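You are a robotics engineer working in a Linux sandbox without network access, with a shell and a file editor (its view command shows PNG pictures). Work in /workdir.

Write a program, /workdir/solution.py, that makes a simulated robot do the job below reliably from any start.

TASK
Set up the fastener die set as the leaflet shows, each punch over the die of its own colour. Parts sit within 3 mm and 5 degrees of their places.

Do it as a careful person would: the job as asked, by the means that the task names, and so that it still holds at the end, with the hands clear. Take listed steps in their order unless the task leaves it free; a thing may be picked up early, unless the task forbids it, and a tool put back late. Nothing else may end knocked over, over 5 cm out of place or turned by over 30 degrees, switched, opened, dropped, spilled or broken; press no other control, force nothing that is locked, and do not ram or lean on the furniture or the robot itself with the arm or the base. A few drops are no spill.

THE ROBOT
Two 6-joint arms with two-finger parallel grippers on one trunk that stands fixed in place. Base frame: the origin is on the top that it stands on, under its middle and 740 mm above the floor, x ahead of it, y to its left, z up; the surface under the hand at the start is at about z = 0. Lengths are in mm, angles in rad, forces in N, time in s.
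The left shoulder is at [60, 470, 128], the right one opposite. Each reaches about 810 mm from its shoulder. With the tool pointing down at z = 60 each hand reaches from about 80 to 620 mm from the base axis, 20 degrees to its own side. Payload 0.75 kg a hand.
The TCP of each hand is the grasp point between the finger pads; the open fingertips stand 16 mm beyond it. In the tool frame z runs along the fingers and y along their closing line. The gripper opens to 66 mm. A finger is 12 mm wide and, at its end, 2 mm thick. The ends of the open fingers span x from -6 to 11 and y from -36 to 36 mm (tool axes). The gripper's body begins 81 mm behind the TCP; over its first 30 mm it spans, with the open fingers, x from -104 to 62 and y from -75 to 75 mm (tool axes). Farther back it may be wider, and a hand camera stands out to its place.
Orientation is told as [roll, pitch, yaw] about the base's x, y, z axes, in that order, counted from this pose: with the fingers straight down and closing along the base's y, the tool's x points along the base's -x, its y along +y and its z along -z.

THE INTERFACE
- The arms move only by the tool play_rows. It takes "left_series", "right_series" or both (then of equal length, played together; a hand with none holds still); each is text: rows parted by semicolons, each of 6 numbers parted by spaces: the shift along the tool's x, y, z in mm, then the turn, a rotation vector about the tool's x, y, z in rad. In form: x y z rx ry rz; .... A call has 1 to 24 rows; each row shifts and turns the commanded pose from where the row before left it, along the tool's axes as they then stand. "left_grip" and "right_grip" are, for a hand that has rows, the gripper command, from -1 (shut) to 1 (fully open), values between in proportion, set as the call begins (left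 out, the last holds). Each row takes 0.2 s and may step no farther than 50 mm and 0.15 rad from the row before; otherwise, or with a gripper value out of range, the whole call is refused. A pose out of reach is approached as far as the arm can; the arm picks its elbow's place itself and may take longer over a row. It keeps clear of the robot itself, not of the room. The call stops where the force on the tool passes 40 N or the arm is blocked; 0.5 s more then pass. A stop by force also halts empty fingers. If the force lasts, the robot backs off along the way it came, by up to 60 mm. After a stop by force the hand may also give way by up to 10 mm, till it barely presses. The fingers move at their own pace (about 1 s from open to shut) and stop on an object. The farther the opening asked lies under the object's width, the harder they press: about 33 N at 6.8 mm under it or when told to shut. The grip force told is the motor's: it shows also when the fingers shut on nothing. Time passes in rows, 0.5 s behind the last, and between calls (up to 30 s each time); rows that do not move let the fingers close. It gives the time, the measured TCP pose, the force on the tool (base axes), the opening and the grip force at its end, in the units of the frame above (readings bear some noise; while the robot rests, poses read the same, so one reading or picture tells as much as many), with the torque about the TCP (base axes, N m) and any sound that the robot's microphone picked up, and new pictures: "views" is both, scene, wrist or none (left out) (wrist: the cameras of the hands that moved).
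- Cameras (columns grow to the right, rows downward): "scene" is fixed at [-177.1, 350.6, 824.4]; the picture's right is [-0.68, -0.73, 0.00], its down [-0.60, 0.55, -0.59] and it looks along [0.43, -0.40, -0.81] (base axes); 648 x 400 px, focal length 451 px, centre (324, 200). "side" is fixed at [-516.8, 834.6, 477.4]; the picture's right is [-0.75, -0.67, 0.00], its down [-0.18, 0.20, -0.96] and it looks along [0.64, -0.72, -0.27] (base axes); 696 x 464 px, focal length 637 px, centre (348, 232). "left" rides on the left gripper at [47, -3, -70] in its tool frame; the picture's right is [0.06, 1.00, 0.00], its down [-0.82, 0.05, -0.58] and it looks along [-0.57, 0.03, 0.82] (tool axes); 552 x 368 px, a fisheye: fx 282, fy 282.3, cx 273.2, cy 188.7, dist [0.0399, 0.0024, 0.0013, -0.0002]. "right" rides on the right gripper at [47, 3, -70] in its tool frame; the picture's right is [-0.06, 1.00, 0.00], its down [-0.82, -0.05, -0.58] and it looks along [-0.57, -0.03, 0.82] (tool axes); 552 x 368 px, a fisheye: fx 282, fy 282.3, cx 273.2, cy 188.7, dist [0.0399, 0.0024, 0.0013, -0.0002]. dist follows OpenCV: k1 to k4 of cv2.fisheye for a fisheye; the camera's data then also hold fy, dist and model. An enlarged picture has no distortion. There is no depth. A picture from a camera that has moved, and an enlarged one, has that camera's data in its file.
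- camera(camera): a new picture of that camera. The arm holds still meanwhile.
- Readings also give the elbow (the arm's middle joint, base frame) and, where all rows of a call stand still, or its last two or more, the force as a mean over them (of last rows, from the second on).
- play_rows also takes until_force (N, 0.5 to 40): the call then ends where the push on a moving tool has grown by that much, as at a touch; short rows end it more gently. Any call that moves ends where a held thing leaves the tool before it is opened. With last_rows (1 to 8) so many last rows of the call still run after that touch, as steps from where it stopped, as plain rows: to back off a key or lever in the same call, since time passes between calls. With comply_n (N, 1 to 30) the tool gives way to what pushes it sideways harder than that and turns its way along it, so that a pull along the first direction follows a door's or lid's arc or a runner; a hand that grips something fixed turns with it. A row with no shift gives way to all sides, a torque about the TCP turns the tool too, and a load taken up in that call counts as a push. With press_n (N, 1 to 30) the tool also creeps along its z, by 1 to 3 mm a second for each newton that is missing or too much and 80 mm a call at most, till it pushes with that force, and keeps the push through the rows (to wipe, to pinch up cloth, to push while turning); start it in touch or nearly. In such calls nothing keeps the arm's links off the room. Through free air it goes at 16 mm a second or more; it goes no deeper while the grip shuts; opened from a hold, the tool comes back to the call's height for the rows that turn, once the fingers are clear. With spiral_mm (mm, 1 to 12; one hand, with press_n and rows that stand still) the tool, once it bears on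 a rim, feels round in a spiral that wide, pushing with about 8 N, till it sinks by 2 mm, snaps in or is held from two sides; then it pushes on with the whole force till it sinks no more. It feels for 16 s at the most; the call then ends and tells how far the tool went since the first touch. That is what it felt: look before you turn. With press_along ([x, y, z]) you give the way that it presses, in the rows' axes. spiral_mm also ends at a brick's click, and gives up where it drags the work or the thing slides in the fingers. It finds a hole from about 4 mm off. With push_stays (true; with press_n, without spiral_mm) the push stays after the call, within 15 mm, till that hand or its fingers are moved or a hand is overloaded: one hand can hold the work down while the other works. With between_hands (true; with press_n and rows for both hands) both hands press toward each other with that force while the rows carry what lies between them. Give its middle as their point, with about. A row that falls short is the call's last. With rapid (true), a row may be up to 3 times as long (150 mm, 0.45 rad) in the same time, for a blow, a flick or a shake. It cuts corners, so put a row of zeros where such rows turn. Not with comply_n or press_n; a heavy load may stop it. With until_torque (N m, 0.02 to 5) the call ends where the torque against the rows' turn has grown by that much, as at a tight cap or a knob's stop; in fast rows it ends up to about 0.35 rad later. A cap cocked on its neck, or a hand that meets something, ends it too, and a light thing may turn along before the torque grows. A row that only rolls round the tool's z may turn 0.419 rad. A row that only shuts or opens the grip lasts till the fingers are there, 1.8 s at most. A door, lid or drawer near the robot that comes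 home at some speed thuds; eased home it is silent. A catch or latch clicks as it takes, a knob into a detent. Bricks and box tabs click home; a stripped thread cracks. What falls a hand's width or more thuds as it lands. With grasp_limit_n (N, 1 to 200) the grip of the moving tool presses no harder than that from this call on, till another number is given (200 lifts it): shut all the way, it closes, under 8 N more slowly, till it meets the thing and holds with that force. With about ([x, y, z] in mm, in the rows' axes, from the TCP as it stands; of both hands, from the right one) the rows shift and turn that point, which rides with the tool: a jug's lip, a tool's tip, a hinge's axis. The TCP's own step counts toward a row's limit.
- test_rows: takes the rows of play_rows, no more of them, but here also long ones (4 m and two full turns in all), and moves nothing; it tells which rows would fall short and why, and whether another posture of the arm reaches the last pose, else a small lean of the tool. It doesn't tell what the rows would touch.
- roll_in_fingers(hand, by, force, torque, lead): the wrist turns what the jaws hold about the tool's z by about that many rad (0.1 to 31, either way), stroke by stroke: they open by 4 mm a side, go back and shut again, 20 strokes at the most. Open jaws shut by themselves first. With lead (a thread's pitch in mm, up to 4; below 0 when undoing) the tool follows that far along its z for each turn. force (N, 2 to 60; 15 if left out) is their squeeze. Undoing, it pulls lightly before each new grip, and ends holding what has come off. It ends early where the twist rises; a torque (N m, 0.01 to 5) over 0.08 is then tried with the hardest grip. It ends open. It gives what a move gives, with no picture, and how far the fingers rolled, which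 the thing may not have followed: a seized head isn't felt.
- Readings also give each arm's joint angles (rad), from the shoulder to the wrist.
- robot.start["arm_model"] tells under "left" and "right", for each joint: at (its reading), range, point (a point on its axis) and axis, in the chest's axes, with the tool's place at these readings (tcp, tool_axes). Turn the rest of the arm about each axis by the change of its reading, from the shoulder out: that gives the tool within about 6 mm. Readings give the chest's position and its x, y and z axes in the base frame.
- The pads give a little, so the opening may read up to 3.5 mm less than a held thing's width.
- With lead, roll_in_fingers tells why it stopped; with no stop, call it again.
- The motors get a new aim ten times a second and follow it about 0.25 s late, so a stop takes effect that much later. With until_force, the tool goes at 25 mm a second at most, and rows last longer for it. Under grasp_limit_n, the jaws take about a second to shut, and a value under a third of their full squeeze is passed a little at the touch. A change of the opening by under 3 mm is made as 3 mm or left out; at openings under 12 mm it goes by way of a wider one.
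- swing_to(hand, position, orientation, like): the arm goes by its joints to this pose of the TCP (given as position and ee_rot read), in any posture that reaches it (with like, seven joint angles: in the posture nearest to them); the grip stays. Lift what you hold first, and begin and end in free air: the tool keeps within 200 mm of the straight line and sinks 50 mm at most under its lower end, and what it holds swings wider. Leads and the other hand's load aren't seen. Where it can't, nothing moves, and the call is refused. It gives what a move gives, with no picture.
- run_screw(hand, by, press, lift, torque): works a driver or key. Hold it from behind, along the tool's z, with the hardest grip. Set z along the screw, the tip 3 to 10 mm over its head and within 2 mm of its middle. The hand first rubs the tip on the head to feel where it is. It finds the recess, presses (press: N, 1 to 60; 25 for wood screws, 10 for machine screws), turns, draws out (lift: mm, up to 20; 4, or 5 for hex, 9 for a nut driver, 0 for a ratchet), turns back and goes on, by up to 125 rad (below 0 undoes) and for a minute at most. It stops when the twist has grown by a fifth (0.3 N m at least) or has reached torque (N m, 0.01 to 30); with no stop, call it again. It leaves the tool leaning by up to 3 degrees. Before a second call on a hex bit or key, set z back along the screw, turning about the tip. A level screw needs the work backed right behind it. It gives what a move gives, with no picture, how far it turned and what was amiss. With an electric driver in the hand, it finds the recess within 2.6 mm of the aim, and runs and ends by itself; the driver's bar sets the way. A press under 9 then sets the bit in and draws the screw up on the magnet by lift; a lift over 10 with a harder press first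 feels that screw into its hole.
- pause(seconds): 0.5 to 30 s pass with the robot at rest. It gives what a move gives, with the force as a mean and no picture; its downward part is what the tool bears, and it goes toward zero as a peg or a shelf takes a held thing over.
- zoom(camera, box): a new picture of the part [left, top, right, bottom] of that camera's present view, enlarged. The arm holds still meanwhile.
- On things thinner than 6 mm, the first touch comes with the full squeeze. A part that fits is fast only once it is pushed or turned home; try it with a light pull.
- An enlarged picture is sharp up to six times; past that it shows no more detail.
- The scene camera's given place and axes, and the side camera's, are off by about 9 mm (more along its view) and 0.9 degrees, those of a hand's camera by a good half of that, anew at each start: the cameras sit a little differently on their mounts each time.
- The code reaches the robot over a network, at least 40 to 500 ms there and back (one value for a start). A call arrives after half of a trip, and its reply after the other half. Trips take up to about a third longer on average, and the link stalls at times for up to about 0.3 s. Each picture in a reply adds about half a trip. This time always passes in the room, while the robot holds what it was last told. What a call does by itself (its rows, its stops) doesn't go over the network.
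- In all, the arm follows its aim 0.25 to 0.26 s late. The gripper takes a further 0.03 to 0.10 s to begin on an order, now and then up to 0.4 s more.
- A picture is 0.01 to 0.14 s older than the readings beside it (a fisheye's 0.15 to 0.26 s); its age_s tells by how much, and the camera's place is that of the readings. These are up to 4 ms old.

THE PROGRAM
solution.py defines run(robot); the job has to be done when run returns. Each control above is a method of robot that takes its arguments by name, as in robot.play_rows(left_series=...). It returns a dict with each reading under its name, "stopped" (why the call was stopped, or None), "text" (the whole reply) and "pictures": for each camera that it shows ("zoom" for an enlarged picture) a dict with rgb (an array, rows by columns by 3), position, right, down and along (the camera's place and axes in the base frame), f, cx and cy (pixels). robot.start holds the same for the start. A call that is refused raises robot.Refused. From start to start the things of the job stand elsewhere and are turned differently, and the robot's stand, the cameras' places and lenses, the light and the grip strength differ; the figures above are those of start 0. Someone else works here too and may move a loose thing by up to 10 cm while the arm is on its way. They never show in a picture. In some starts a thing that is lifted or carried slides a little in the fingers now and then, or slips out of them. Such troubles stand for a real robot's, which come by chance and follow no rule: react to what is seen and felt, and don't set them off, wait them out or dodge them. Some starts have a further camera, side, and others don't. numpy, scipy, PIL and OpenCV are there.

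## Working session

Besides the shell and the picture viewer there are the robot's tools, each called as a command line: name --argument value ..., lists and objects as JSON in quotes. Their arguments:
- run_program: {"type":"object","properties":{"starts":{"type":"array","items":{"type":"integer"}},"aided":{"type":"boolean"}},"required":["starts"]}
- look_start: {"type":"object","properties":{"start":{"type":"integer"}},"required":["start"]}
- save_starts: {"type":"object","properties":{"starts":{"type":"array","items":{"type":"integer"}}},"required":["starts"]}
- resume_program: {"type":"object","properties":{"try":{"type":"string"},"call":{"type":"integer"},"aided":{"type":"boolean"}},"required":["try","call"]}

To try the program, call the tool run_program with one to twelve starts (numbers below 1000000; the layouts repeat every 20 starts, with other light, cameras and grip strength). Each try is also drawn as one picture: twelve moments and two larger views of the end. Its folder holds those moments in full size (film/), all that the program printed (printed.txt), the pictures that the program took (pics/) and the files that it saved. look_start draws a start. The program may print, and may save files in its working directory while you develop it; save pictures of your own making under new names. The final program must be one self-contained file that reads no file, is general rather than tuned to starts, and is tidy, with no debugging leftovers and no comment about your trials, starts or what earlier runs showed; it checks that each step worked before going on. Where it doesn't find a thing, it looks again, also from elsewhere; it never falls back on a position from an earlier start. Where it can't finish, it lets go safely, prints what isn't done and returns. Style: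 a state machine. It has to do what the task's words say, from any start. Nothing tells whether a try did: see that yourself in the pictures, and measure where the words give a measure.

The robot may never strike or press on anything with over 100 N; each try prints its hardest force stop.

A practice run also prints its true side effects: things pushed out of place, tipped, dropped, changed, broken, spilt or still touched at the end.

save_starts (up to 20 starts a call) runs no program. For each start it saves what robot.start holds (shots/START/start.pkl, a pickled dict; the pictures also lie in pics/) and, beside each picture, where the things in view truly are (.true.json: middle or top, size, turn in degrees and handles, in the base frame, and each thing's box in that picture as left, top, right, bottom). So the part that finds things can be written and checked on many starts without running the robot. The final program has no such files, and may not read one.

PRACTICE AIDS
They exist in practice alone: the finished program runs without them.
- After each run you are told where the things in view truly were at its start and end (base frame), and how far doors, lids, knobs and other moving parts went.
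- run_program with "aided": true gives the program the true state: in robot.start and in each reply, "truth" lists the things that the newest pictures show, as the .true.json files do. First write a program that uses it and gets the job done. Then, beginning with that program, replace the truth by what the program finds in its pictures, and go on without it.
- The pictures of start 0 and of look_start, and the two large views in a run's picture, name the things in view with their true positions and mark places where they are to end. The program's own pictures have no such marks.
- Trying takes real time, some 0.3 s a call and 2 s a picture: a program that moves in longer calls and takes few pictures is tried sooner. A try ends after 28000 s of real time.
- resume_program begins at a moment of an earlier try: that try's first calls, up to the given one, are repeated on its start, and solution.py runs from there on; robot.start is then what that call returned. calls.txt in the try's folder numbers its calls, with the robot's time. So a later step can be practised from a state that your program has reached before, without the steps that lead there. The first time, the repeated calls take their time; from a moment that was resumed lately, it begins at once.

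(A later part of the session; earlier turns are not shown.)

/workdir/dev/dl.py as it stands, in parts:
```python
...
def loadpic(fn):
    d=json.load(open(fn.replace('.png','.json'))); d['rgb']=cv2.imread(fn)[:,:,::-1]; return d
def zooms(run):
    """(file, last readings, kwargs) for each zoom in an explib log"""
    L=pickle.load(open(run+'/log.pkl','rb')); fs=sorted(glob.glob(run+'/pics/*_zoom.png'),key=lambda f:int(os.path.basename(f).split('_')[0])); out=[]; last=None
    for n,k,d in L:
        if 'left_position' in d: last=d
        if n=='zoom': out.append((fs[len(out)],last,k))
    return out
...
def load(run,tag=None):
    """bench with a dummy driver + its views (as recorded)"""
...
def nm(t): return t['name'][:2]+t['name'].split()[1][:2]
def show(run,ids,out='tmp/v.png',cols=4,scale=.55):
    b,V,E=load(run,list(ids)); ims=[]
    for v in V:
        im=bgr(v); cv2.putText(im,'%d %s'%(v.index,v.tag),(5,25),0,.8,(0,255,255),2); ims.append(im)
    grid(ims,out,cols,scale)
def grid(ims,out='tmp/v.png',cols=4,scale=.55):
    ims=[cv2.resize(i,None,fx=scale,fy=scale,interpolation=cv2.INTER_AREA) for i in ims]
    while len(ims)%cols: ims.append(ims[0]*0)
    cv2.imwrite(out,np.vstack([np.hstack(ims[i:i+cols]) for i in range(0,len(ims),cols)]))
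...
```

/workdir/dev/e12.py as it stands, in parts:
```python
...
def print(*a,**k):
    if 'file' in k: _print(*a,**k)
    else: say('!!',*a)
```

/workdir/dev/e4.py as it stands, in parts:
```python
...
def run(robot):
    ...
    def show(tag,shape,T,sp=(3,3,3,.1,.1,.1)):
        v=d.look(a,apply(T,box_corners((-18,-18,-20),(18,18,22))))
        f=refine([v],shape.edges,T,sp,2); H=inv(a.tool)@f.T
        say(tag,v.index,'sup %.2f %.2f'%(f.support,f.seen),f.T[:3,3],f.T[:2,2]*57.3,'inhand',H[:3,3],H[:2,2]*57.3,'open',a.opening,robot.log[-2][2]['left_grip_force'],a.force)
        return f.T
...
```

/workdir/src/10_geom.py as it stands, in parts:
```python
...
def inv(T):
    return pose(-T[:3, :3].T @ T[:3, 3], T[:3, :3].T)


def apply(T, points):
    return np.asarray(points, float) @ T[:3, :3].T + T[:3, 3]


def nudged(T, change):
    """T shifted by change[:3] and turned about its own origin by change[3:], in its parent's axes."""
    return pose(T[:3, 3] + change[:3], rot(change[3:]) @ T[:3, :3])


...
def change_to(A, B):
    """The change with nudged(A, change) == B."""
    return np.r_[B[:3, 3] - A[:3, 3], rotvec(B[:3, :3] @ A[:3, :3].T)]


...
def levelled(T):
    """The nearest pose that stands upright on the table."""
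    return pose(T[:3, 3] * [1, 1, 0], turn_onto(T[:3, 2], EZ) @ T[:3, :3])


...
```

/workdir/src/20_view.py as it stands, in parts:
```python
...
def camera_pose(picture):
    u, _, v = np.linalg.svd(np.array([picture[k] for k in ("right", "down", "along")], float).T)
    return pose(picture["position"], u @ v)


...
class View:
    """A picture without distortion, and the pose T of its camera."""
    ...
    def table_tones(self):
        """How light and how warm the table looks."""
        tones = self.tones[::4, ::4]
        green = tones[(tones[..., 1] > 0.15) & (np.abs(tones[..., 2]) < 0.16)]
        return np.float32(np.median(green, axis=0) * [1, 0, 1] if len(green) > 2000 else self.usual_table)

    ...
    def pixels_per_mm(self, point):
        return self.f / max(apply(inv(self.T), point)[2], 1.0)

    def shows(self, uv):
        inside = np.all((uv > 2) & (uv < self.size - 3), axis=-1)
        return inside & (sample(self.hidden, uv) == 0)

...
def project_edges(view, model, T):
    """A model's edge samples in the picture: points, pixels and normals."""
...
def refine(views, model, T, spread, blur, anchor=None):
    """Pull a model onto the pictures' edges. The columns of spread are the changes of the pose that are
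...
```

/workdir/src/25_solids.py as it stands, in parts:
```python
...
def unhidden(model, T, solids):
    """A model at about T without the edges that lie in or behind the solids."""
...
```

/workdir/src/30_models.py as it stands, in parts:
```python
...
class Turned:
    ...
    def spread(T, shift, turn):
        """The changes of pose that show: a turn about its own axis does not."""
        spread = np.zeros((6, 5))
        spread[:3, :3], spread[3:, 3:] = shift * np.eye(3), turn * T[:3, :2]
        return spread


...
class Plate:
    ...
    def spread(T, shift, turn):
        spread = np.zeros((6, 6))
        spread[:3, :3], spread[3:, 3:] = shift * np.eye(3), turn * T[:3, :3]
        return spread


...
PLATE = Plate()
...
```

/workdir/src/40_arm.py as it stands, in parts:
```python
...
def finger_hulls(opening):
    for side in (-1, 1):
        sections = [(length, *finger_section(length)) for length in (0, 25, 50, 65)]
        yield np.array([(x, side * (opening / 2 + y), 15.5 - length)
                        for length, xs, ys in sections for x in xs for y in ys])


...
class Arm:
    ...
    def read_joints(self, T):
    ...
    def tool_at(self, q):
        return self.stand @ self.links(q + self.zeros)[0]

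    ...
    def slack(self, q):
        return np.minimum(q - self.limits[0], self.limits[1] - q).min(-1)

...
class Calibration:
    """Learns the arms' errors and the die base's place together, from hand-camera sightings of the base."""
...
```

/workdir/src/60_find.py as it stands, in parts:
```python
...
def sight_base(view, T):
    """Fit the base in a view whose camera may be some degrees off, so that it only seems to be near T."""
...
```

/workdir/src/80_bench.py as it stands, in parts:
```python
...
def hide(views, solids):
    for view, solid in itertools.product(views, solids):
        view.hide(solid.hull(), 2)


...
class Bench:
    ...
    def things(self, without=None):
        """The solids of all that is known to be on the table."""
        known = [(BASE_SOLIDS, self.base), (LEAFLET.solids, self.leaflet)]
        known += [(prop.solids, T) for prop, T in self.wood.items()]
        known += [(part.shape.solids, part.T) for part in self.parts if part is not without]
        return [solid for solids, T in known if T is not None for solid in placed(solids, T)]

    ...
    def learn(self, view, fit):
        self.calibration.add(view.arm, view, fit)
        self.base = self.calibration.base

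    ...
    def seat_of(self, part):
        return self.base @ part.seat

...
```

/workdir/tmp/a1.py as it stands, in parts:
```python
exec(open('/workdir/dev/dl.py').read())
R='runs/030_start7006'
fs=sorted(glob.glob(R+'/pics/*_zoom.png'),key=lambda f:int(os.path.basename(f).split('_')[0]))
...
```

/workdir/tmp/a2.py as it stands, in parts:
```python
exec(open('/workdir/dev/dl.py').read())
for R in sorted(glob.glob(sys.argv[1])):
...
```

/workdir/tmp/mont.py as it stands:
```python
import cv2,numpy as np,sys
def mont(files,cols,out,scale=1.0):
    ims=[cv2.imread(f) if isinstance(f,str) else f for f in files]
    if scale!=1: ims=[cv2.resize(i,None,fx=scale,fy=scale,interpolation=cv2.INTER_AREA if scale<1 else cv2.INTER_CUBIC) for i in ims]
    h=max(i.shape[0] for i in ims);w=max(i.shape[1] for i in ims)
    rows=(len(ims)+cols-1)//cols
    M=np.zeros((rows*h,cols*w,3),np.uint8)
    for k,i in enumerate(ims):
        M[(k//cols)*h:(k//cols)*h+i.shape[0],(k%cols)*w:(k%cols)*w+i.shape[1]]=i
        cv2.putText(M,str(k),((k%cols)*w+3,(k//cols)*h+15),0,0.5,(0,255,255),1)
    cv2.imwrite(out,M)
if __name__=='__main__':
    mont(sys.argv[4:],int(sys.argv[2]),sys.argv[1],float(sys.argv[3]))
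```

```bash
cd /workdir && sed -n 1,235p src/50_motion.py
```

```text
# ---------------------------------------------------------------- moving and looking

JOINT_WEIGHTS = np.array([1.5, 1.5, 1.0, 0.5, 0.5, 0.25])
LEAST_TURN = np.array([0.4, 1.0, 1.0, 0.8, 0.8, 1.5]) / 1000


class Trouble(Exception):
    """A step did not work."""


SETBACKS = (Trouble, ValueError)        # a fit to pictures that show too little ends in a ValueError


def joint_line(arm, a, b, step):
    """Postures from a (left out) to b, between which the tool moves at most step, and turns in proportion."""
    T = arm.links(np.linspace(a, b, 17))[0]
    moves = np.linalg.inv(T[:-1]) @ T[1:]
    rows = 16 * max(norm(moves[:, :3, 3]).max(), 335 * norm(rotvec(moves[:, :3, :3])).max()) / step
    return np.linspace(a, b, int(rows) + 2)[1:]


def apart(q, other):
    return norm((q - other) * JOINT_WEIGHTS)


def free_route(arm, goal, solids, opening, berth=15.0, patience=1500):
    """Postures to pass on a way to the posture goal, or None: straight, lifted, or else found by search.
    Except near its ends, the way gives the solids a berth of so many millimetres."""
    ends = np.array([arm.q, goal])
    needed = arm.room(ends, solids, opening) - 1

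    def clear(*route):
        way = np.vstack([joint_line(arm, a, b, berth) for a, b in zip(route, route[1:])])
        enough = np.minimum((needed + berth / 0.375 * apart(way[:, None], ends)[..., None]).min(1), berth)
        return (arm.room(way, solids, opening) >= enough).all()

    def shortened(route):
        if len(route) == 1:
            return []
        reach = next(k for k in range(len(route) - 1, 0, -1) if k == 1 or clear(route[0], route[k]))
        return [route[reach]] + shortened(route[reach:])

    if clear(*ends):
        return [goal]
    for rise in (40, 90, 160, 250):
        tools = arm.tool_at(ends)
        tools[:, 2, 3] = np.maximum(tools[:, 2, 3], tools[:, 2, 3].min() + rise)
        route = [arm.q, *np.clip(arm.joints_for(tools), *arm.limits), goal]
        if clear(*route):
            return shortened(route)
    trees, chance = ([[arm.q]], [[goal]]), np.random.default_rng(0)
    for attempt in range(patience):
        own, other = trees[attempt % 2], trees[1 - attempt % 2]
        aim = chance.uniform(*arm.limits)
        branch = own[np.argmin(apart(np.array([path[-1] for path in own]), aim))]
        q = branch[-1] + (aim - branch[-1]) * min(1, chance.uniform(0.1, 0.7) / apart(aim, branch[-1]))
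        if clear(branch[-1], q):
            own.append(branch + [q])
            facing = other[np.argmin(apart(np.array([path[-1] for path in other]), q))]
            if clear(q, facing[-1]):
                route = (own[-1] + facing[::-1])[::-1 if attempt % 2 else 1]
                for _ in range(2):
                    finer = [q for a, b in zip(route, route[1:]) for q in np.linspace(a, b, 3, endpoint=False)]
                    route = [arm.q] + shortened(finer + [goal])
                return route[1:]
    return None


class Driver:
    """Moves the arms along joint paths, leading each joint's command by its friction, and takes pictures."""

    def __init__(self, robot):
        self.robot = robot
        self.arms = [Arm(name, robot.start) for name in ("left", "right")]
        self.table_tones = {arm: View(robot.start["pictures"][arm.name]).table_tones for arm in self.arms}
        self.resting = False

    def call(self, control, **arguments):
        try:
            reply = getattr(self.robot, control)(**arguments)
        except self.robot.Refused as refusal:
            raise Trouble(f"{control} was refused: {refusal}") from None
        if control != "zoom":
            self.resting = control == "pause"
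            for arm in self.arms:
                arm.update(reply)
        return reply

    def rest(self):
        if not self.resting:
            self.call("pause", seconds=0.5)

    def anchor(self, arm):
        """Command the arm to where it is. Rows only add to the robot's command, which drifts from the aim kept here."""
        arm.aim, arm.sense = arm.easy_aim(), np.zeros(6)
        T = arm.links(arm.aim)[0]
        with contextlib.suppress(Trouble):
            self.call("swing_to", hand=arm.name, position=T[:3, 3].tolist(), like=np.insert(arm.aim, 2, 0).tolist(),
                      orientation=Rotation.from_matrix(T[:3, :3] @ TOOL_DOWN).as_euler("xyz").tolist())

    def play(self, arm, aims, opening=None):
        options = {} if opening is None else {arm.name + "_grip": float(np.clip(2 * opening / FULL_OPENING - 1, -1, 1))}
        aims = np.vstack([joint_line(arm, a, b, 48) for a, b in zip([arm.aim, *aims], aims)])
        for first in range(0, len(aims), 24):
            batch = aims[first:first + 24]
            T = arm.links(np.vstack([arm.aim, batch]))[0]
            moves = np.linalg.inv(T[:-1]) @ T[1:]
            rows = np.hstack([moves[:, :3, 3], rotvec(moves[:, :3, :3])])
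            options[arm.name + "_series"] = "; ".join(" ".join(f"{v:.6f}" for v in row) for row in rows)
            reply = self.call("play_rows", **options)
            arm.aim = batch[-1]
            if reply["stopped"]:
                arm.aim = arm.q
                raise Trouble(f"the {arm.name} arm was stopped: {reply['stopped']}")
            if "out of reach" in reply["text"]:
                self.anchor(arm)
                if differs(T[-1], arm.links(arm.q)[0], 15):
                    arm.barred.append(arm.q)
                    raise Trouble(f"the {arm.name} arm was sent out of its reach")

    def follow(self, arm, way, opening=None, free=True):
        """Pass through the postures of way. Only a move through free air tells about the friction."""
        moves = np.diff(np.vstack([arm.q, way]), axis=0)
        moving = np.abs(moves).sum(0) > LEAST_TURN
        aims = [np.where(moving, q + arm.friction.lead(q, np.sign(move)), arm.aim) for q, move in zip(way, moves)]
        arm.friction.unsettle(apart(way[-1], arm.q))
        arm.sense = np.where(moving, np.sign(moves[-1]), arm.sense)
        taken_up = joint_line(arm, arm.aim, aims[0] - moves[0], 5)
        self.play(arm, np.vstack([taken_up, aims, aims[-1]]), opening)
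        if norm(arm.tool_at(way[-1])[:3, 3] - arm.tool[:3, 3]) > 25:
            raise Trouble(f"the {arm.name} arm did not get where it was sent")
        if free:
            arm.friction.observe(arm.q, arm.sense * moving, arm.aim - arm.q)

    def travel(self, arm, goal, solids, opening=None):
        widest = max(arm.opening, opening or 0)
        route = free_route(arm, goal, solids, widest) or free_route(arm, goal, solids, widest, berth=7.0)
        if route is None:
            arm.barred.append(goal)
            raise Trouble(f"the {arm.name} arm has no clear way")
        self.anchor(arm)
        way = []
        for a, b in zip([arm.q] + route, route):
            line = joint_line(arm, a, b, 35 if arm.load else 45)
            last = np.vstack([a, line])[-2]
            way += [*line[:-1], last + 0.6 * (b - last), last + 0.9 * (b - last), b]
        self.follow(arm, np.array(way), opening)

    def straight(self, arm, T, step=10.0, opening=None, free=True):
        """Take the tool to T on a straight line."""
        start = arm.tool
        change = change_to(start, T)
        count = int(max(norm(change[:3]) / step, norm(change[3:]) / 0.06)) + 1
        way = arm.joints_for(np.array([nudged(start, change * (k + 1) / count) for k in range(count)]))
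        if np.abs(np.diff(np.vstack([arm.q, way]), axis=0)).max() > 0.5:
            raise Trouble(f"the {arm.name} arm cannot go straight there")
        self.follow(arm, way, opening, free)

    def nudge(self, arm, T):
        """A small correction toward T, by as few joints as will do: each that turns brings its own scatter."""
        weights = np.array([1, 1, 0.3, 35, 35, 45])
        J, miss = arm.jacobian(arm.q) * weights[:, None], change_to(arm.tool, T) * weights
        options = []
        for used in itertools.product((0, 1), repeat=6):
            turn = used * np.linalg.solve((J * used).T @ (J * used) + 100 * np.eye(6), (J * used).T @ miss)
            scatter = norm(J.T) * Friction.scatter * np.where(turn * arm.sense < 0, 0.6, 0.3) * used
            options.append((norm(J @ turn - miss) ** 2 + norm(scatter) ** 2, turn))
        self.follow(arm, arm.q[None] + min(options[1:], key=lambda option: option[0])[1])

    def settle(self, arm, T, across=0.6, upward=1.2):
        wide_misses = 0
        for _ in range(8):
            miss = change_to(arm.tool, T)
            if norm(miss[:2]) < across and abs(miss[2]) < upward and norm(miss[3:]) < across / 55:
                return
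            if norm(miss[:3]) < 4:
                self.nudge(arm, T)
            elif wide_misses < 3:
                wide_misses += 1
                self.straight(arm, T, 4.0)
            else:
                raise Trouble(f"something holds the {arm.name} hand back")

    def sink(self, arm, T):
        """Go down to T in touch with something, leaning against what keeps the tool off to the side.
        Tell how far above T it has stopped."""
        lean = np.zeros(3)
        for _ in range(4):
            self.straight(arm, shifted(T, lean), 2, free=False)
            miss = change_to(T, arm.tool)[:3]
            if miss[2] < 2.5:
                break
            lean = np.clip(lean - 0.8 * miss, -2, 2) * [1, 1, 0]
        return miss[2]

    def grip(self, arm, opening):
        """Open or shut the fingers, with the arm eased so that it neither sinks nor springs aside."""
        self.play(arm, arm.easy_aim()[None], opening)
        before = np.inf
        while abs(arm.opening - before) > 0.4:
            before = arm.opening
            self.call("pause", seconds=0.5)

    def feel_for_hole(self, arm):
        """Let the robot press the held part down and feel round in a spiral."""
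        self.call("play_rows", press_n=6, spiral_mm=6, press_along=(-arm.tool[2, :3]).tolist(),
                  **{arm.name + "_series": "0 0 0 0 0 0"})
        self.anchor(arm)

    def touch_down(self, arm):
        """Lower the hand until it or its load rests on something."""
        row = " ".join(f"{v:.3f}" for v in np.r_[-arm.tool[2, :3] * (arm.tool[2, 3] - 17) / 24, 0, 0, 0])
        self.call("play_rows", until_force=15, **{arm.name + "_series": "; ".join([row] * 24)})
        arm.aim = arm.q

    def look(self, arm, points):
        """An enlarged picture of these points from the hand's camera, with the fingers marked as hiding."""
        self.rest()
        lens = self.robot.start["pictures"][arm.name]
        size = np.array(lens["rgb"].shape[1::-1])
        rays = unit(apply(inv(arm.tool @ arm.mount), points))
        off_axis = np.arccos(rays[:, 2:])
        bent = off_axis * np.polyval([*lens["dist"][::-1], 1], off_axis ** 2)
        uv = unit(rays[:, :2]) * bent * [lens["f"], lens["fy"]] + [lens["cx"], lens["cy"]]
        low = np.clip(np.floor(uv.min(0)), 0, size - 20)
        high = np.clip(np.ceil(uv.max(0)), low + 20, size)
        picture = self.call("zoom", camera=arm.name, box=[int(v) for v in (*low, *high)])["pictures"]["zoom"]
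        q = arm.read_joints(camera_pose(picture) @ inv(arm.read_mount))
        view = View(picture, arm.tool_at(q) @ arm.mount, self.table_tones[arm])
        view.arm, view.q = arm, q
        for finger in finger_hulls(arm.opening):
            view.hide(apply(arm.tool_at(q), finger), 0.008 * view.f)
        return view
```

```bash
cd /workdir && cat > tmp/a3.py <<'E'
exec(open('/workdir/dev/dl.py').read())
R='runs/030_start7006'
fs=sorted(glob.glob(R+'/pics/*_zoom.png'),key=lambda f:int(os.path.basename(f).split('_')[0]))
ims=[]
for i in range(0,72):
    im=cv2.imread(fs[i]); cv2.putText(im,str(i),(5,65),0,2.5,(0,255,255),6); ims.append(im)
grid(ims,'tmp/v.png',12,.25)
E
python tmp/a3.py
```

```text
(no output)
```

View /workdir/tmp/v.png

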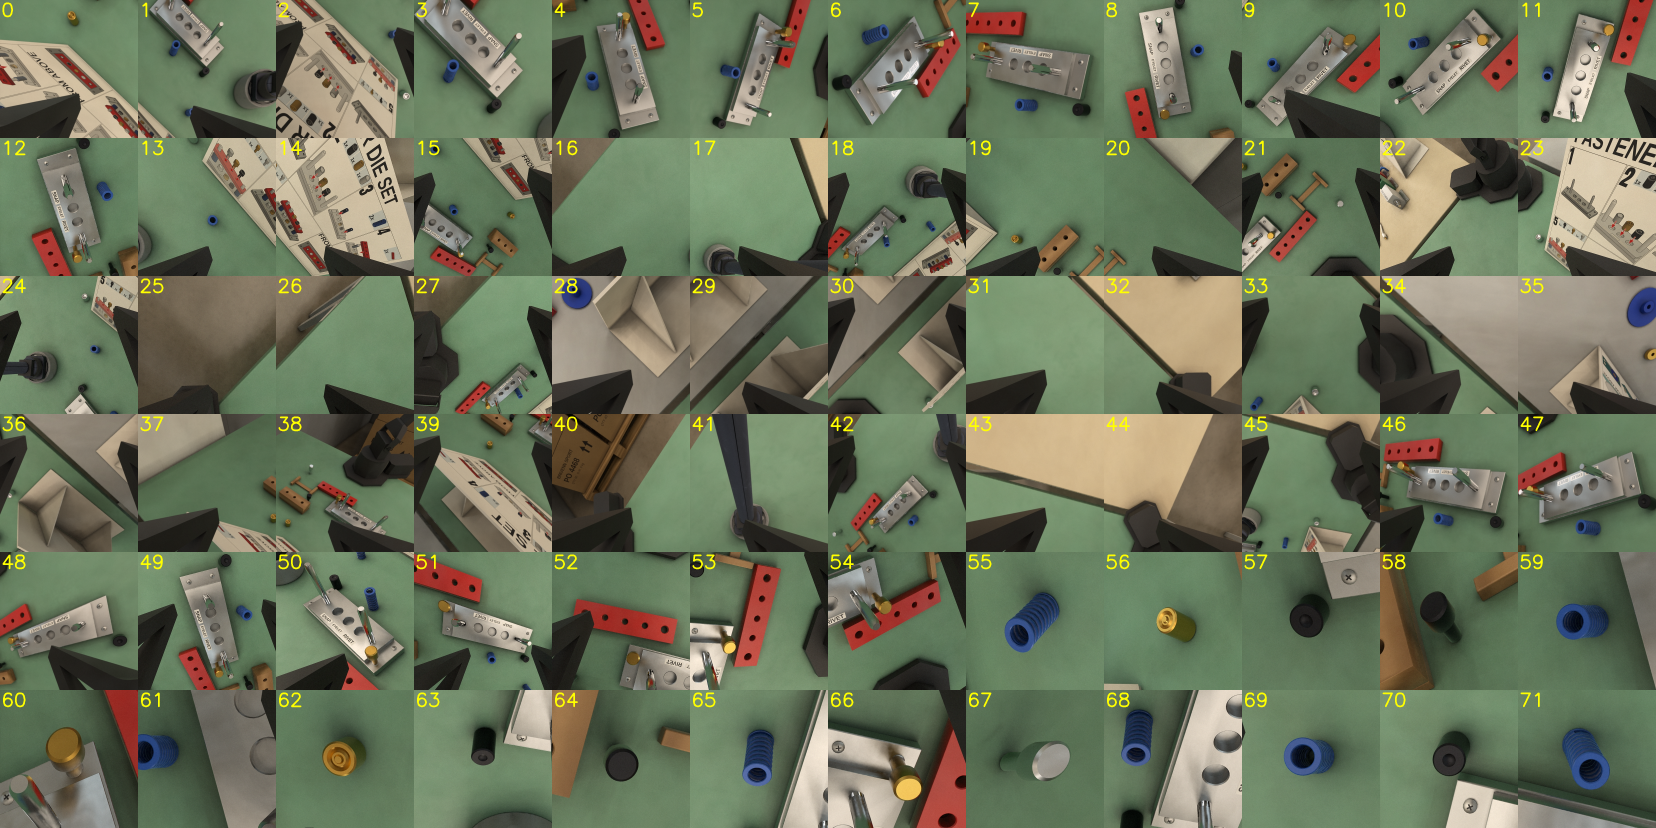

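```bash
cd /workdir && cat > tmp/a4.py <<'E'
exec(open('/workdir/dev/dl.py').read())
R='runs/030_start7006'
fs=sorted(glob.glob(R+'/pics/*_zoom.png'),key=lambda f:int(os.path.basename(f).split('_')[0]))
b,_,E=load('runs/031_start7006',[])
def mk(i,arm):
    p=loadpic(fs[i]); q=arm.read_joints(camera_pose(p)@inv(arm.read_mount))
    v=View(p,arm.tool_at(q)@arm.mount,b.driver.table_tones[arm]); v.arm,v.q=arm,q
    for f in finger_hulls(66): v.hide(apply(arm.tool_at(q),f),.008*v.f)
    return v
L,Rr=b.arms
base=E['cal'][1]
for i,arm in [(k,L) for k in range(3,8)]+[(k,Rr) for k in range(8,13)]+[(k,L) for k in (46,47,48)]+[(k,Rr) for k in (49,50,51)]:
    v=mk(i,arm)
    if b.base is None:
        fit=sight_base(v,E['snaps'][1]['base']); b.base=levelled(fit.T); b.calibration=Calibration(b.arms,b.base)
    else: fit=sight_base(v,b.base)
    print(i,arm.name,'%.2f %.2f'%(fit.support,fit.seen),change_to(b.base,fit.T)*[1,1,1,57,57,57]); b.learn(v,fit)
print(change_to(base,b.base)); print(b.calibration.x-E['cal'][0])
for p in b.parts: p.T,p.seated=b.seat_of(p),True
for ids in ([151,152,153],):
  for arm in b.arms:
    for i in ids:
        v=mk(i,arm); out=[]
        for p in b.parts[5:]:
            seat=b.seat_of(p); model=unhidden(p.shape.edges,seat,b.things(p))
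            fit=refine([v],model,seat,p.shape.spread(seat,1.5,.03),1.5)
            out.append('%.2f %s'%(fit.support,change_to(seat,fit.T)[:3].round(1)))
        print(i,arm.name,v.q,*out)
E
python tmp/a4.py
```

```text
3 left 0.83 0.86 [ 0.    0.   28.93 -3.92  0.26  0.  ]
4 left 0.81 1.00 [-19.76  -3.3    7.16  -1.     1.22  -1.9 ]
5 left 0.80 1.00 [-0.39 -0.3   0.48 -0.57  0.14 -0.03]
6 left 0.70 1.00 [ 0.22  2.12  0.85 -0.04  0.01 -0.24]
7 left 0.65 1.00 [-1.65  0.49 -0.29  0.15 -0.02 -0.06]
8 right 0.67 1.00 [-18.73   5.32  10.16   1.87   3.74  -5.26]
9 right 0.85 0.88 [ 2.3  -5.73 -1.15 -0.81 -0.24  0.27]
10 right 0.79 1.00 [ 2.03  2.42  0.22  0.01  0.38 -0.08]
11 right 0.78 1.00 [-0.77 -0.75 -0.4  -0.11  0.13  0.02]
12 right 0.71 1.00 [-0.62  0.86  0.53  0.22 -0.14  0.04]
46 left 0.74 1.00 [ 1.26  1.36 -1.22 -0.03 -0.16  0.12]
47 left 0.75 0.99 [-0.99  0.92 -0.59  0.02 -0.08 -0.11]
48 left 0.77 0.98 [-0.28 -0.11 -0.93  0.02  0.02  0.01]
49 right 0.82 1.00 [ 0.02 -0.47 -0.11  0.06  0.02 -0.01]
50 right 0.75 1.00 [ 1.04  0.32 -0.33 -0.05 -0.12 -0.05]
51 right 0.77 1.00 [ 0.18  0.04  0.4  -0.02 -0.01  0.07]
[ 0.34  0.2   0.   -0.    0.   -0.  ]
[ 0.02  0.01 -0.05 -0.01 -0.08  0.08 -0.01 -0.01 -0.02 -0.01 -0.04 -0.11 -0.03  0.09  0.   -0.02 -0.14 -0.13  0.05  0.1   0.   -0.03 -0.21  0.11 -0.01 -0.03  0.   -0.05
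  0.06  0.05  0.18 -0.   -0.    0.01  0.14  0.27 -0.12  0.2  -0.01]
151 left [ 1.35  1.04  0.2  -0.02  2.12 -0.4 ] 0.07 [-0.1  0.1 -0. ] 0.00 [0. 0. 0.] 0.00 [0. 0. 0.] 0.00 [0. 0. 0.]
152 left [1.53 0.96 0.2  0.34 2.2  1.59] 0.00 [0. 0. 0.] 0.00 [0. 0. 0.] 0.00 [0. 0. 0.] 0.00 [0. 0. 0.]
153 left [ 1.44  0.97  0.2  -0.23  1.84 -3.05] 0.00 [0. 0. 0.] 0.00 [0. 0. 0.] 0.00 [0. 0. 0.] 0.00 [0. 0. 0.]
151 right [ 1.04 -0.19  1.96  0.14  1.21  2.63] 0.73 [-0.4 -0.7  2.5] 0.69 [ 0.1 -0.4  4.6] 0.72 [ 0.5 -1.   3.2] 0.67 [ 0.5 -1.1  1.6]
152 right [ 1.42 -0.5   1.97  0.31  1.48  1.41] 0.42 [ 1.2  0.1 -0.4] 0.28 [-0.1 -0.2 -0.2] 0.36 [ 1.2 -0.6  0. ] 0.38 [-0.1 -0.3 -0.6]
153 right [ 1.1  -0.48  1.95 -0.25  1.64 -0.9 ] 0.37 [ 0.6  0.  -0.2] 0.37 [0.8 0.8 0.3] 0.81 [0.7 1.9 2.1] 0.71 [0.9 1.  1.5]
```

```bash
cd /workdir && cat > tmp/a5.py <<'E'
import io,contextlib
with contextlib.redirect_stdout(io.StringIO()): exec(open('/workdir/tmp/a4.py').read())
seat=b.seat_of(b.plate); ims=[]
T0=[float(l.split()[1]) for l in open(R+'/calls.txt') if 'zoom' in l]
for i in range(125,len(fs)):
    p=loadpic(fs[i]); best=None
    for arm in b.arms:
        q=arm.read_joints(camera_pose(p)@inv(arm.read_mount))
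        if arm.slack(q)<-.05: continue
        v=mk(i,arm)
        if v.shows(project_edges(v,PLATE.edges,seat)[1]).mean()<.7 or v.pixels_per_mm(seat[:3,3])<1.7: continue
        model=unhidden(PLATE.edges,seat,b.things(b.plate))
        f=max((refine([v],model,nudged(seat,np.r_[0,0,dz,b.base[:3,1]*t]),PLATE.spread(seat,2,.05),1.5) for dz in (0,2,4) for t in (-.03,0,.03,.06)),key=lambda f:f.support)
        if best is None or f.support>best[0].support: best=f,v,arm
    if best and best[0].support>.55:
        f,v,arm=best; e=apply(inv(b.base)@f.T,[(-68,0,0),(68,0,0)])
        print(i,T0[i],arm.name,'%.2f'%f.support,e[0]-[-68,0,69],e[1]-[68,0,69])
E
python tmp/a5.py
```

```text
129 743.7 right 0.73 [ 0.45 -0.02  0.33] [ 0.44  0.87 -1.09]
151 906.5 right 0.79 [0.35 0.19 8.85] [ 0.08 -0.13  0.28]
152 912.6 right 0.83 [0.63 2.03 5.77] [0.51 0.4  0.38]
153 919.5 right 0.84 [0.17 0.62 8.07] [-0.15  1.15 -1.3 ]
156 925.1 right 0.83 [-0.49 -0.5   7.29] [-1.06 -1.82 -5.14]
158 931.4 right 0.84 [ 0.74 -1.19  6.45] [ 0.65 -0.58  1.74]
159 931.6 right 0.82 [ 1.18 -1.08  6.7 ] [ 1.07 -0.64  1.35]
162 940.2 right 0.83 [ 0.34 -1.12 11.56] [-0.1   0.32  0.74]
166 952.6 right 0.86 [0.46 2.39 5.53] [0.35 0.74 0.37]
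167 959.4 right 0.92 [ 1.23 -0.    7.14] [ 1.04 -0.06 -0.02]
168 964.1 right 0.88 [-0.32 -0.77  7.79] [-0.48  0.05  1.26]
335 1300.1 right 0.90 [-0.45  1.71  7.28] [-0.68  1.57 -0.7 ]
349 1357.5 left 0.90 [ 2.39 -0.25  5.73] [ 2.23  0.04 -0.87]
350 1367.7 left 0.80 [ 1.68 -1.47  6.8 ] [ 1.52 -0.31  0.21]
351 1372.4 left 0.87 [ 1.07 -1.36  6.68] [ 0.87 -0.74 -0.65]
505 1744.3 right 0.92 [0.38 0.12 8.74] [0.12 0.24 0.3 ]
510 1781.3 right 0.93 [ 0.09  0.65 -0.12] [ 0.09  0.76 -1.07]
523 1886.7 right 0.92 [-0.04  0.11 -0.03] [-0.04  0.25 -0.39]
524 1893.7 right 0.85 [-0.22 -1.28 -2.69] [-0.24 -0.27 -0.35]
525 1898.8 right 0.86 [-0.78 -0.84 -0.94] [-0.78 -0.79 -0.9 ]
```

View /workdir/runs/030_start7006/film.png

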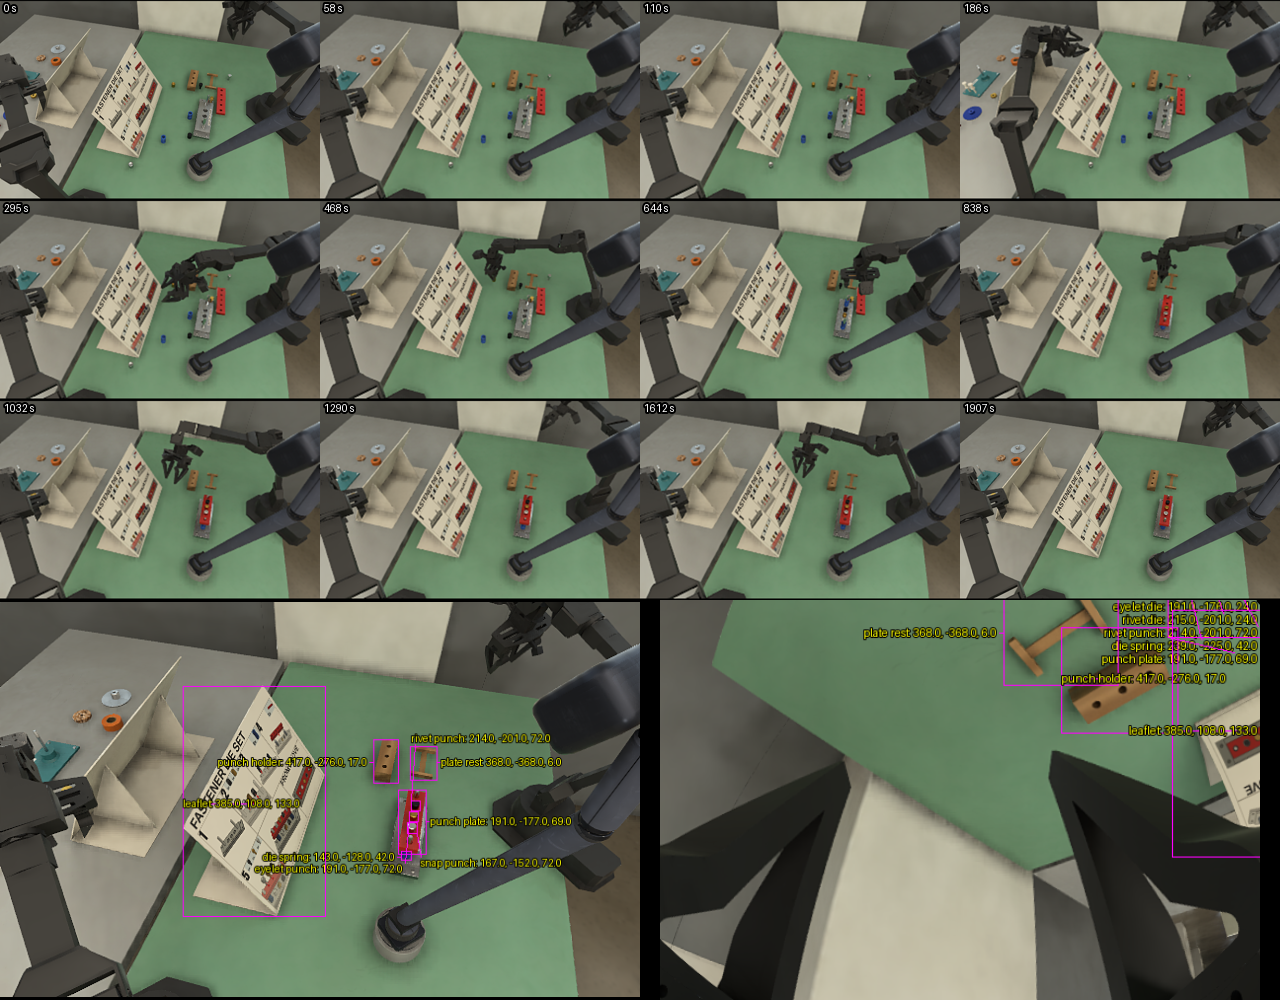

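```bash
cd /workdir && cat > tmp/a3.py <<'E'
exec(open('/workdir/dev/dl.py').read())
R='runs/030_start7006'
fs=sorted(glob.glob(R+'/pics/*_zoom.png'),key=lambda f:int(os.path.basename(f).split('_')[0]))
T0=[l.split()[:2] for l in open(R+'/calls.txt') if 'zoom' in l]
ims=[]
for i in list(range(135,151))+list(range(502,526)):
    im=cv2.imread(fs[i]); cv2.putText(im,'%d c%s %s'%(i,*T0[i]),(5,45),0,1.4,(0,255,255),3); ims.append(im)
grid(ims,'tmp/v.png',8,.4)
E
python tmp/a3.py; sed -n 520,590p runs/030_start7006/calls.txt | cut -c1-120 | paste - - - -; cat src/85_plan.py
```

```text
520 810.4 s play_rows	521 813.0 s play_rows	522 814.6 s play_rows	523 815.4 s play_rows
524 816.5 s pause	525 819.3 s play_rows	526 820.4 s pause	527 820.5 s zoom
528 822.5 s swing_to	529 826.7 s play_rows	530 827.8 s pause	531 827.9 s zoom
532 828.3 s zoom	533 830.6 s play_rows	534 832.8 s play_rows	535 834.2 s play_rows
536 835.2 s pause	537 838.1 s play_rows	538 839.2 s pause	539 839.3 s zoom
540 840.4 s swing_to	541 845.4 s play_rows	542 846.5 s pause	543 846.6 s zoom
544 848.7 s play_rows	545 849.8 s pause	546 849.9 s zoom	547 850.1 s zoom
548 851.7 s play_rows	549 853.7 s play_rows	550 856.3 s play_rows	551 857.9 s play_rows
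552 859.7 s play_rows	553 861.5 s play_rows	554 863.4 s play_rows	555 864.5 s pause
556 865.3 s swing_to	557 868.3 s play_rows	558 869.4 s pause	559 869.5 s zoom
560 869.8 s zoom	561 871.2 s swing_to	562 873.0 s play_rows	563 874.1 s pause
564 874.2 s zoom	565 876.2 s play_rows	566 877.3 s pause	567 877.4 s zoom
568 877.6 s zoom	569 879.5 s play_rows	570 880.7 s play_rows	571 881.9 s play_rows
572 883.1 s play_rows	573 884.5 s play_rows	574 885.9 s play_rows	575 887.1 s play_rows
576 888.4 s play_rows	577 890.4 s play_rows	578 892.8 s play_rows	579 894.4 s play_rows
580 895.2 s play_rows	581 896.3 s pause	582 899.3 s play_rows	583 900.4 s pause
584 900.5 s zoom	585 900.9 s zoom	586 902.5 s swing_to	587 905.3 s play_rows
588 906.4 s pause	589 906.5 s zoom	590 907.4 s swing_to	
# ---------------------------------------------------------------- choosing how to hold and move a part

LIFT = 45.0         # how far the hand rises over a place where it takes or leaves a part
HOVER = 25.0        # how far a part waits over the mouth of its seat
GAPS = (16.0, 10.0, 6.0)        # how much wider than a part the fingers may open
STOP_COST = 3.0     # of putting a part down on the way, to take it up anew
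OVERHANG_COST = 2.0     # of having to reach in under something


@functools.cache
def holds_of(shape, edging):
    """Poses of the tool in a part's frame: closing along y, and tilted about y by any angle. With edging, tilted
    fingers hold the part so much nearer to their edge, and reach less far past it."""
    holds = []
    for roll, tilt in itertools.product(shape.rolls, np.arange(-180, 180, 5) * DEG):
        R = rot(roll * EX) @ rot(tilt * EY) @ TOOL_DOWN
        height = shape.grip_z + shape.grip_shift * np.cos(tilt) + abs(roll) * shape.width / 2
        holds.append(pose(height * EZ - R @ (PAD + edging * np.sin(2 * tilt) * EX), R))
    return np.array(holds)


def squared(held):
    """A part's pose in the tool's frame, once the pads have pressed it square and to the middle."""
    return pose(held[:3, 3] * [1, 0, 1], turn_onto(held[:3, 1], EY) @ held[:3, :3])


def way_up(arm, T):
    """The direction in which the hand leaves a part at T: up between the fingers, and off the arm's own foot."""
    outward, across = (T[..., :3, 3] - arm.shoulder) * [1, 1, 0], T[..., :3, 1]
    way = EZ + 0.5 * unit(outward) * (norm(outward) < 140)[..., None]
    return unit(way - across * (across * way).sum(-1, keepdims=True))


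def overhung(arm, tools, solids, opening):
    """For each of the tool's poses, whether the hand would meet one of the solids if it rose from there."""
    q = [arm.joints_for(pose(rise * EZ) @ tools) for rise in (40, 90, 150)]
    return np.min([clearances(solids, arm.balls(level, opening, False)).min(1) for level in q], axis=0) < 3


class Grasp:
    """An arm at a part: the part's pose T, the tool's pose in the part's frame, the fingers' opening around it,
    and the straight way up from there."""

    def __init__(self, arm, T, hold, opening, rise):
        self.arm, self.T, self.hold, self.opening = arm, T, hold, opening
        self.up, self.rise = way_up(arm, T), rise

    def tool(self, height=0.0):
        return shifted(self.T @ self.hold, height * self.up)


class Station:
    """A pose at which a part is taken up or put down, with what each hold costs each arm there. If the part is
    in the working hand already, at the pose held, only that hold counts and less room to spare will do."""

    def __init__(self, bench, part, T, held=None, rise=LIFT, care=1.0):
        self.shape, self.T, self.rise, self.care = part.shape, T, rise, care
        if held is None:
            self.holds, arms = holds_of(part.shape, 0 if part.shape is PLATE else bench.leeway), bench.arms
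        else:
            self.holds, arms = inv(held)[None], [bench.working]
        self.costs = {arm: self.weigh(arm, bench.solids(arm, part), held is None, bench.leeway / care) for arm in arms}
        self.least = np.array([costs.min((1, 2)) for costs in self.costs.values()])

    def effort(self, arm, tools, q):
        """Low where the hand is upright, its camera sees the part aslant and the joints are far from their ends.
        A nearly straight elbow or wrist makes fine moves unsteady."""
        lean = np.arccos(np.clip(-tools[:, 2, 2], -1, 1))
        aslant = np.arccos(np.abs(unit((tools @ arm.mount)[:, :3, 3] - self.T[:3, 3]) @ self.T[:3, 2]).clip(0, 1))
        unsteady = 3 * np.maximum(1.2 - q[0, :, 2], 0) + np.maximum(0.6 - q[0, :, 4], 0)
        unclear = 2 * np.maximum(aslant - 0.9, 0) + 0.3 * np.exp(-20 * aslant ** 2) * (self.shape is not PLATE)
        askew = np.where(lean < 1.35, 0.6 * lean ** 2, np.inf) + 4 * np.abs(tools[:, 2, 1])
        strained = 0.05 / np.maximum(arm.slack(q).min(0) + 0.01, 0.01) + 0.03 * np.abs(q[0, :, 3:6:2]).sum(1)
        return askew + strained + self.care * (unsteady + unclear)

    def weigh(self, arm, solids, spare, leeway):
        """The cost of each hold, turn of the part and gap."""
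        parts = np.tile(self.T @ self.shape.turns, (len(self.holds), 1, 1))
        tools = np.tile(parts @ np.repeat(self.holds, len(self.shape.turns), 0), (3, 1, 1, 1))
        tools[..., :3, 3] += np.array([0, 0.4, 1])[:, None, None] * self.rise * way_up(arm, parts)
        q = arm.joints_for(tools)
        effort = self.effort(arm, tools[0], q)
        costs = np.full((len(parts), len(GAPS)), np.inf)
        left = np.nonzero((arm.slack(q).min(0) > 0.05 * spare) & np.isfinite(effort) & (np.abs(parts[:, 2, 1]) < 0.55)
                          & (np.abs(q[2] - q[0]).max(1) < 0.8))[0]
        room = np.full((len(left), len(solids) + 1), 15.0)
        allowed = np.r_[[leeway] * len(solids), max(leeway - 6, 0) - 0.7] + (0 if spare else 1)
        for k, gap in reversed(list(enumerate(GAPS + (-2.0,)))):
            for level in q:
                clear = arm.room(level[left], solids, self.shape.width + gap, False, 0 if spare else -4)
                room = np.minimum(room, clear + allowed)
            left, room = left[room.min(1) > 0.3], room[room.min(1) > 0.3]
            if gap > 0:
                costs[left, k] = effort[left] + 0.25 * k ** 2 + (2 + self.care) * norm(1 / (room + 0.5) - 1 / 15.5)
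        possible = np.isfinite(costs.min(1))
        costs[possible] += OVERHANG_COST * overhung(arm, tools[2, possible], solids, self.shape.width)[:, None]
        return costs.reshape(len(self.holds), -1, len(GAPS))

    def grasp(self, arm, hold):
        turn, gap = np.unravel_index(self.costs[arm][hold].argmin(), self.costs[arm].shape[1:])
        return Grasp(arm, self.T @ self.shape.turns[turn], self.holds[hold], self.shape.width + GAPS[gap], self.rise)


def seat_station(bench, part, held=None):
    return Station(bench, part, bench.seat_of(part), held, part.depth + HOVER, 4.0)


def free_places(bench, part, near, arms):
    """A few free places on the table that one of the arms reaches, spread out from a point."""
    places = bench.bare[distance_to(bench.things(part) + TRUNK, bench.bare) > (110 if part.shape is PLATE else 55)]
    reach = np.array([norm(places - arm.shoulder * [1, 1, 0]) for arm in arms])
    order = np.argsort(norm(places - near) + reach.max(0))
    chosen = []
    for place in places[order[((reach > 230) & (reach < 560)).any(0)[order]]]:
        if len(chosen) < 6 and all(norm(place - other) > 90 for other in chosen):
            chosen.append(place)
    return chosen


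def table_stations(bench, part, places, lying, held=None):
    """Stations where the part stands at these places, and if need be also lies there."""
    if part.shape is PLATE:
        poses = [pose(place + 7 * EZ, rot(yaw * DEG * EZ)) for place in places for yaw in (0, 45, 90, 135)]
    else:
        axes = [EZ] + [heading(yaw * DEG) for yaw in range(0, 360, 60) if lying]
        poses = [resting(part.shape, pose(place, turn_onto(EZ, axis))) for place in places for axis in axes]
    return [Station(bench, part, T, held) for T in poses]


def refuge(bench, part, held):
    """A station on the table for the part in the hand, or None: standing, lying, or else leaning as it is held."""
    places = free_places(bench, part, bench.working.tool[:3, 3], [bench.working])
    stations = table_stations(bench, part, places, True, held)
    for place, yaw in itertools.product(places, range(0, 360, 60)):
        T = pose(place + 19 * EZ, rot(yaw * DEG * EZ) @ TOOL_DOWN) @ held
        stations.append(Station(bench, part, max(T, resting(part.shape, T), key=lambda T: T[2, 3]), held))
    liking = lambda up: 3 * (up > 0.99) - 9 * (0.15 < abs(up) < 0.99)
    return min((station for station in stations if np.isfinite(station.least.min())),
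               key=lambda station: station.least.min() - liking(station.T[2, 2]), default=None)


def first_move(starts, stops, goals):
    """The cheapest chain of up to three moves from one of the starts by way of stops to one of the goals:
    its cost, and the grasp and the station with which its first move begins and ends."""
    onward = {goal: 0.0 for goal in goals}
    for _ in range(2):
        onward.update({stop: min(STOP_COST + (stop.least + other.least).min() + cost for other, cost in onward.items())
                       for stop in stops})
    chains = [((start.least + end.least).min() + onward[end], start, end) for start in starts for end in onward]
    cost, start, end = min(chains, key=lambda chain: chain[0], default=(np.inf, None, None))
    if not np.isfinite(cost):
        return np.inf, None, None
    arm, hold = np.unravel_index((start.least + end.least).argmin(), start.least.shape)
    return cost, start.grasp(list(start.costs)[arm], hold), end


def pick_stations(bench, part):
    ways = [part.T, upended(part.T)] if part.shape.reversible else [part.T]
    posts = apply(bench.base, [(x, 0, z) for x in POST_X for z in range(25, 96, 5)])
    on_post = distance_to(part.solids(), posts).min() < 0
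    rise = max(LIFT, on_post * (POST_TOP + HOVER + part.shape.half_height - part.T[2, 3]))
    return [Station(bench, part, T, rise=rise) for T in ways if T[2, 2] > -0.5 or len(ways) == 1]


def stops_for(bench, part, starts):
    places = free_places(bench, part, bench.base[:3, 3], bench.arms)
    return table_stations(bench, part, places, max(start.T[2, 2] for start in starts) < 0.9)


def plan_seating(bench, part):
    """The first move toward a part's seat, (grasp, station), where no station stands for the seat itself.
    The part goes by way of the table if it had better be turned over or change hands."""
    starts, seat = pick_stations(bench, part), seat_station(bench, part)
    cost, grasp, end = first_move(starts, [], [seat])
    if cost > STOP_COST + seat.least.min() + min(start.least.min() for start in starts):
        cost, grasp, end = first_move(starts, stops_for(bench, part, starts), [seat])
    return grasp, None if end is seat else end


def plan_clearing(bench, part):
    """A move that takes a part out of the way, to a place from where it is easy to seat."""
    starts, seat = pick_stations(bench, part), seat_station(bench, part)
    moves = [(first_move(starts, [], [stop]), min((stop.least + seat.least).min(), 9))
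             for stop in stops_for(bench, part, starts)]
    return min(moves, key=lambda move: move[0][0] + move[1])[0][1:] if moves else (None, None)
```

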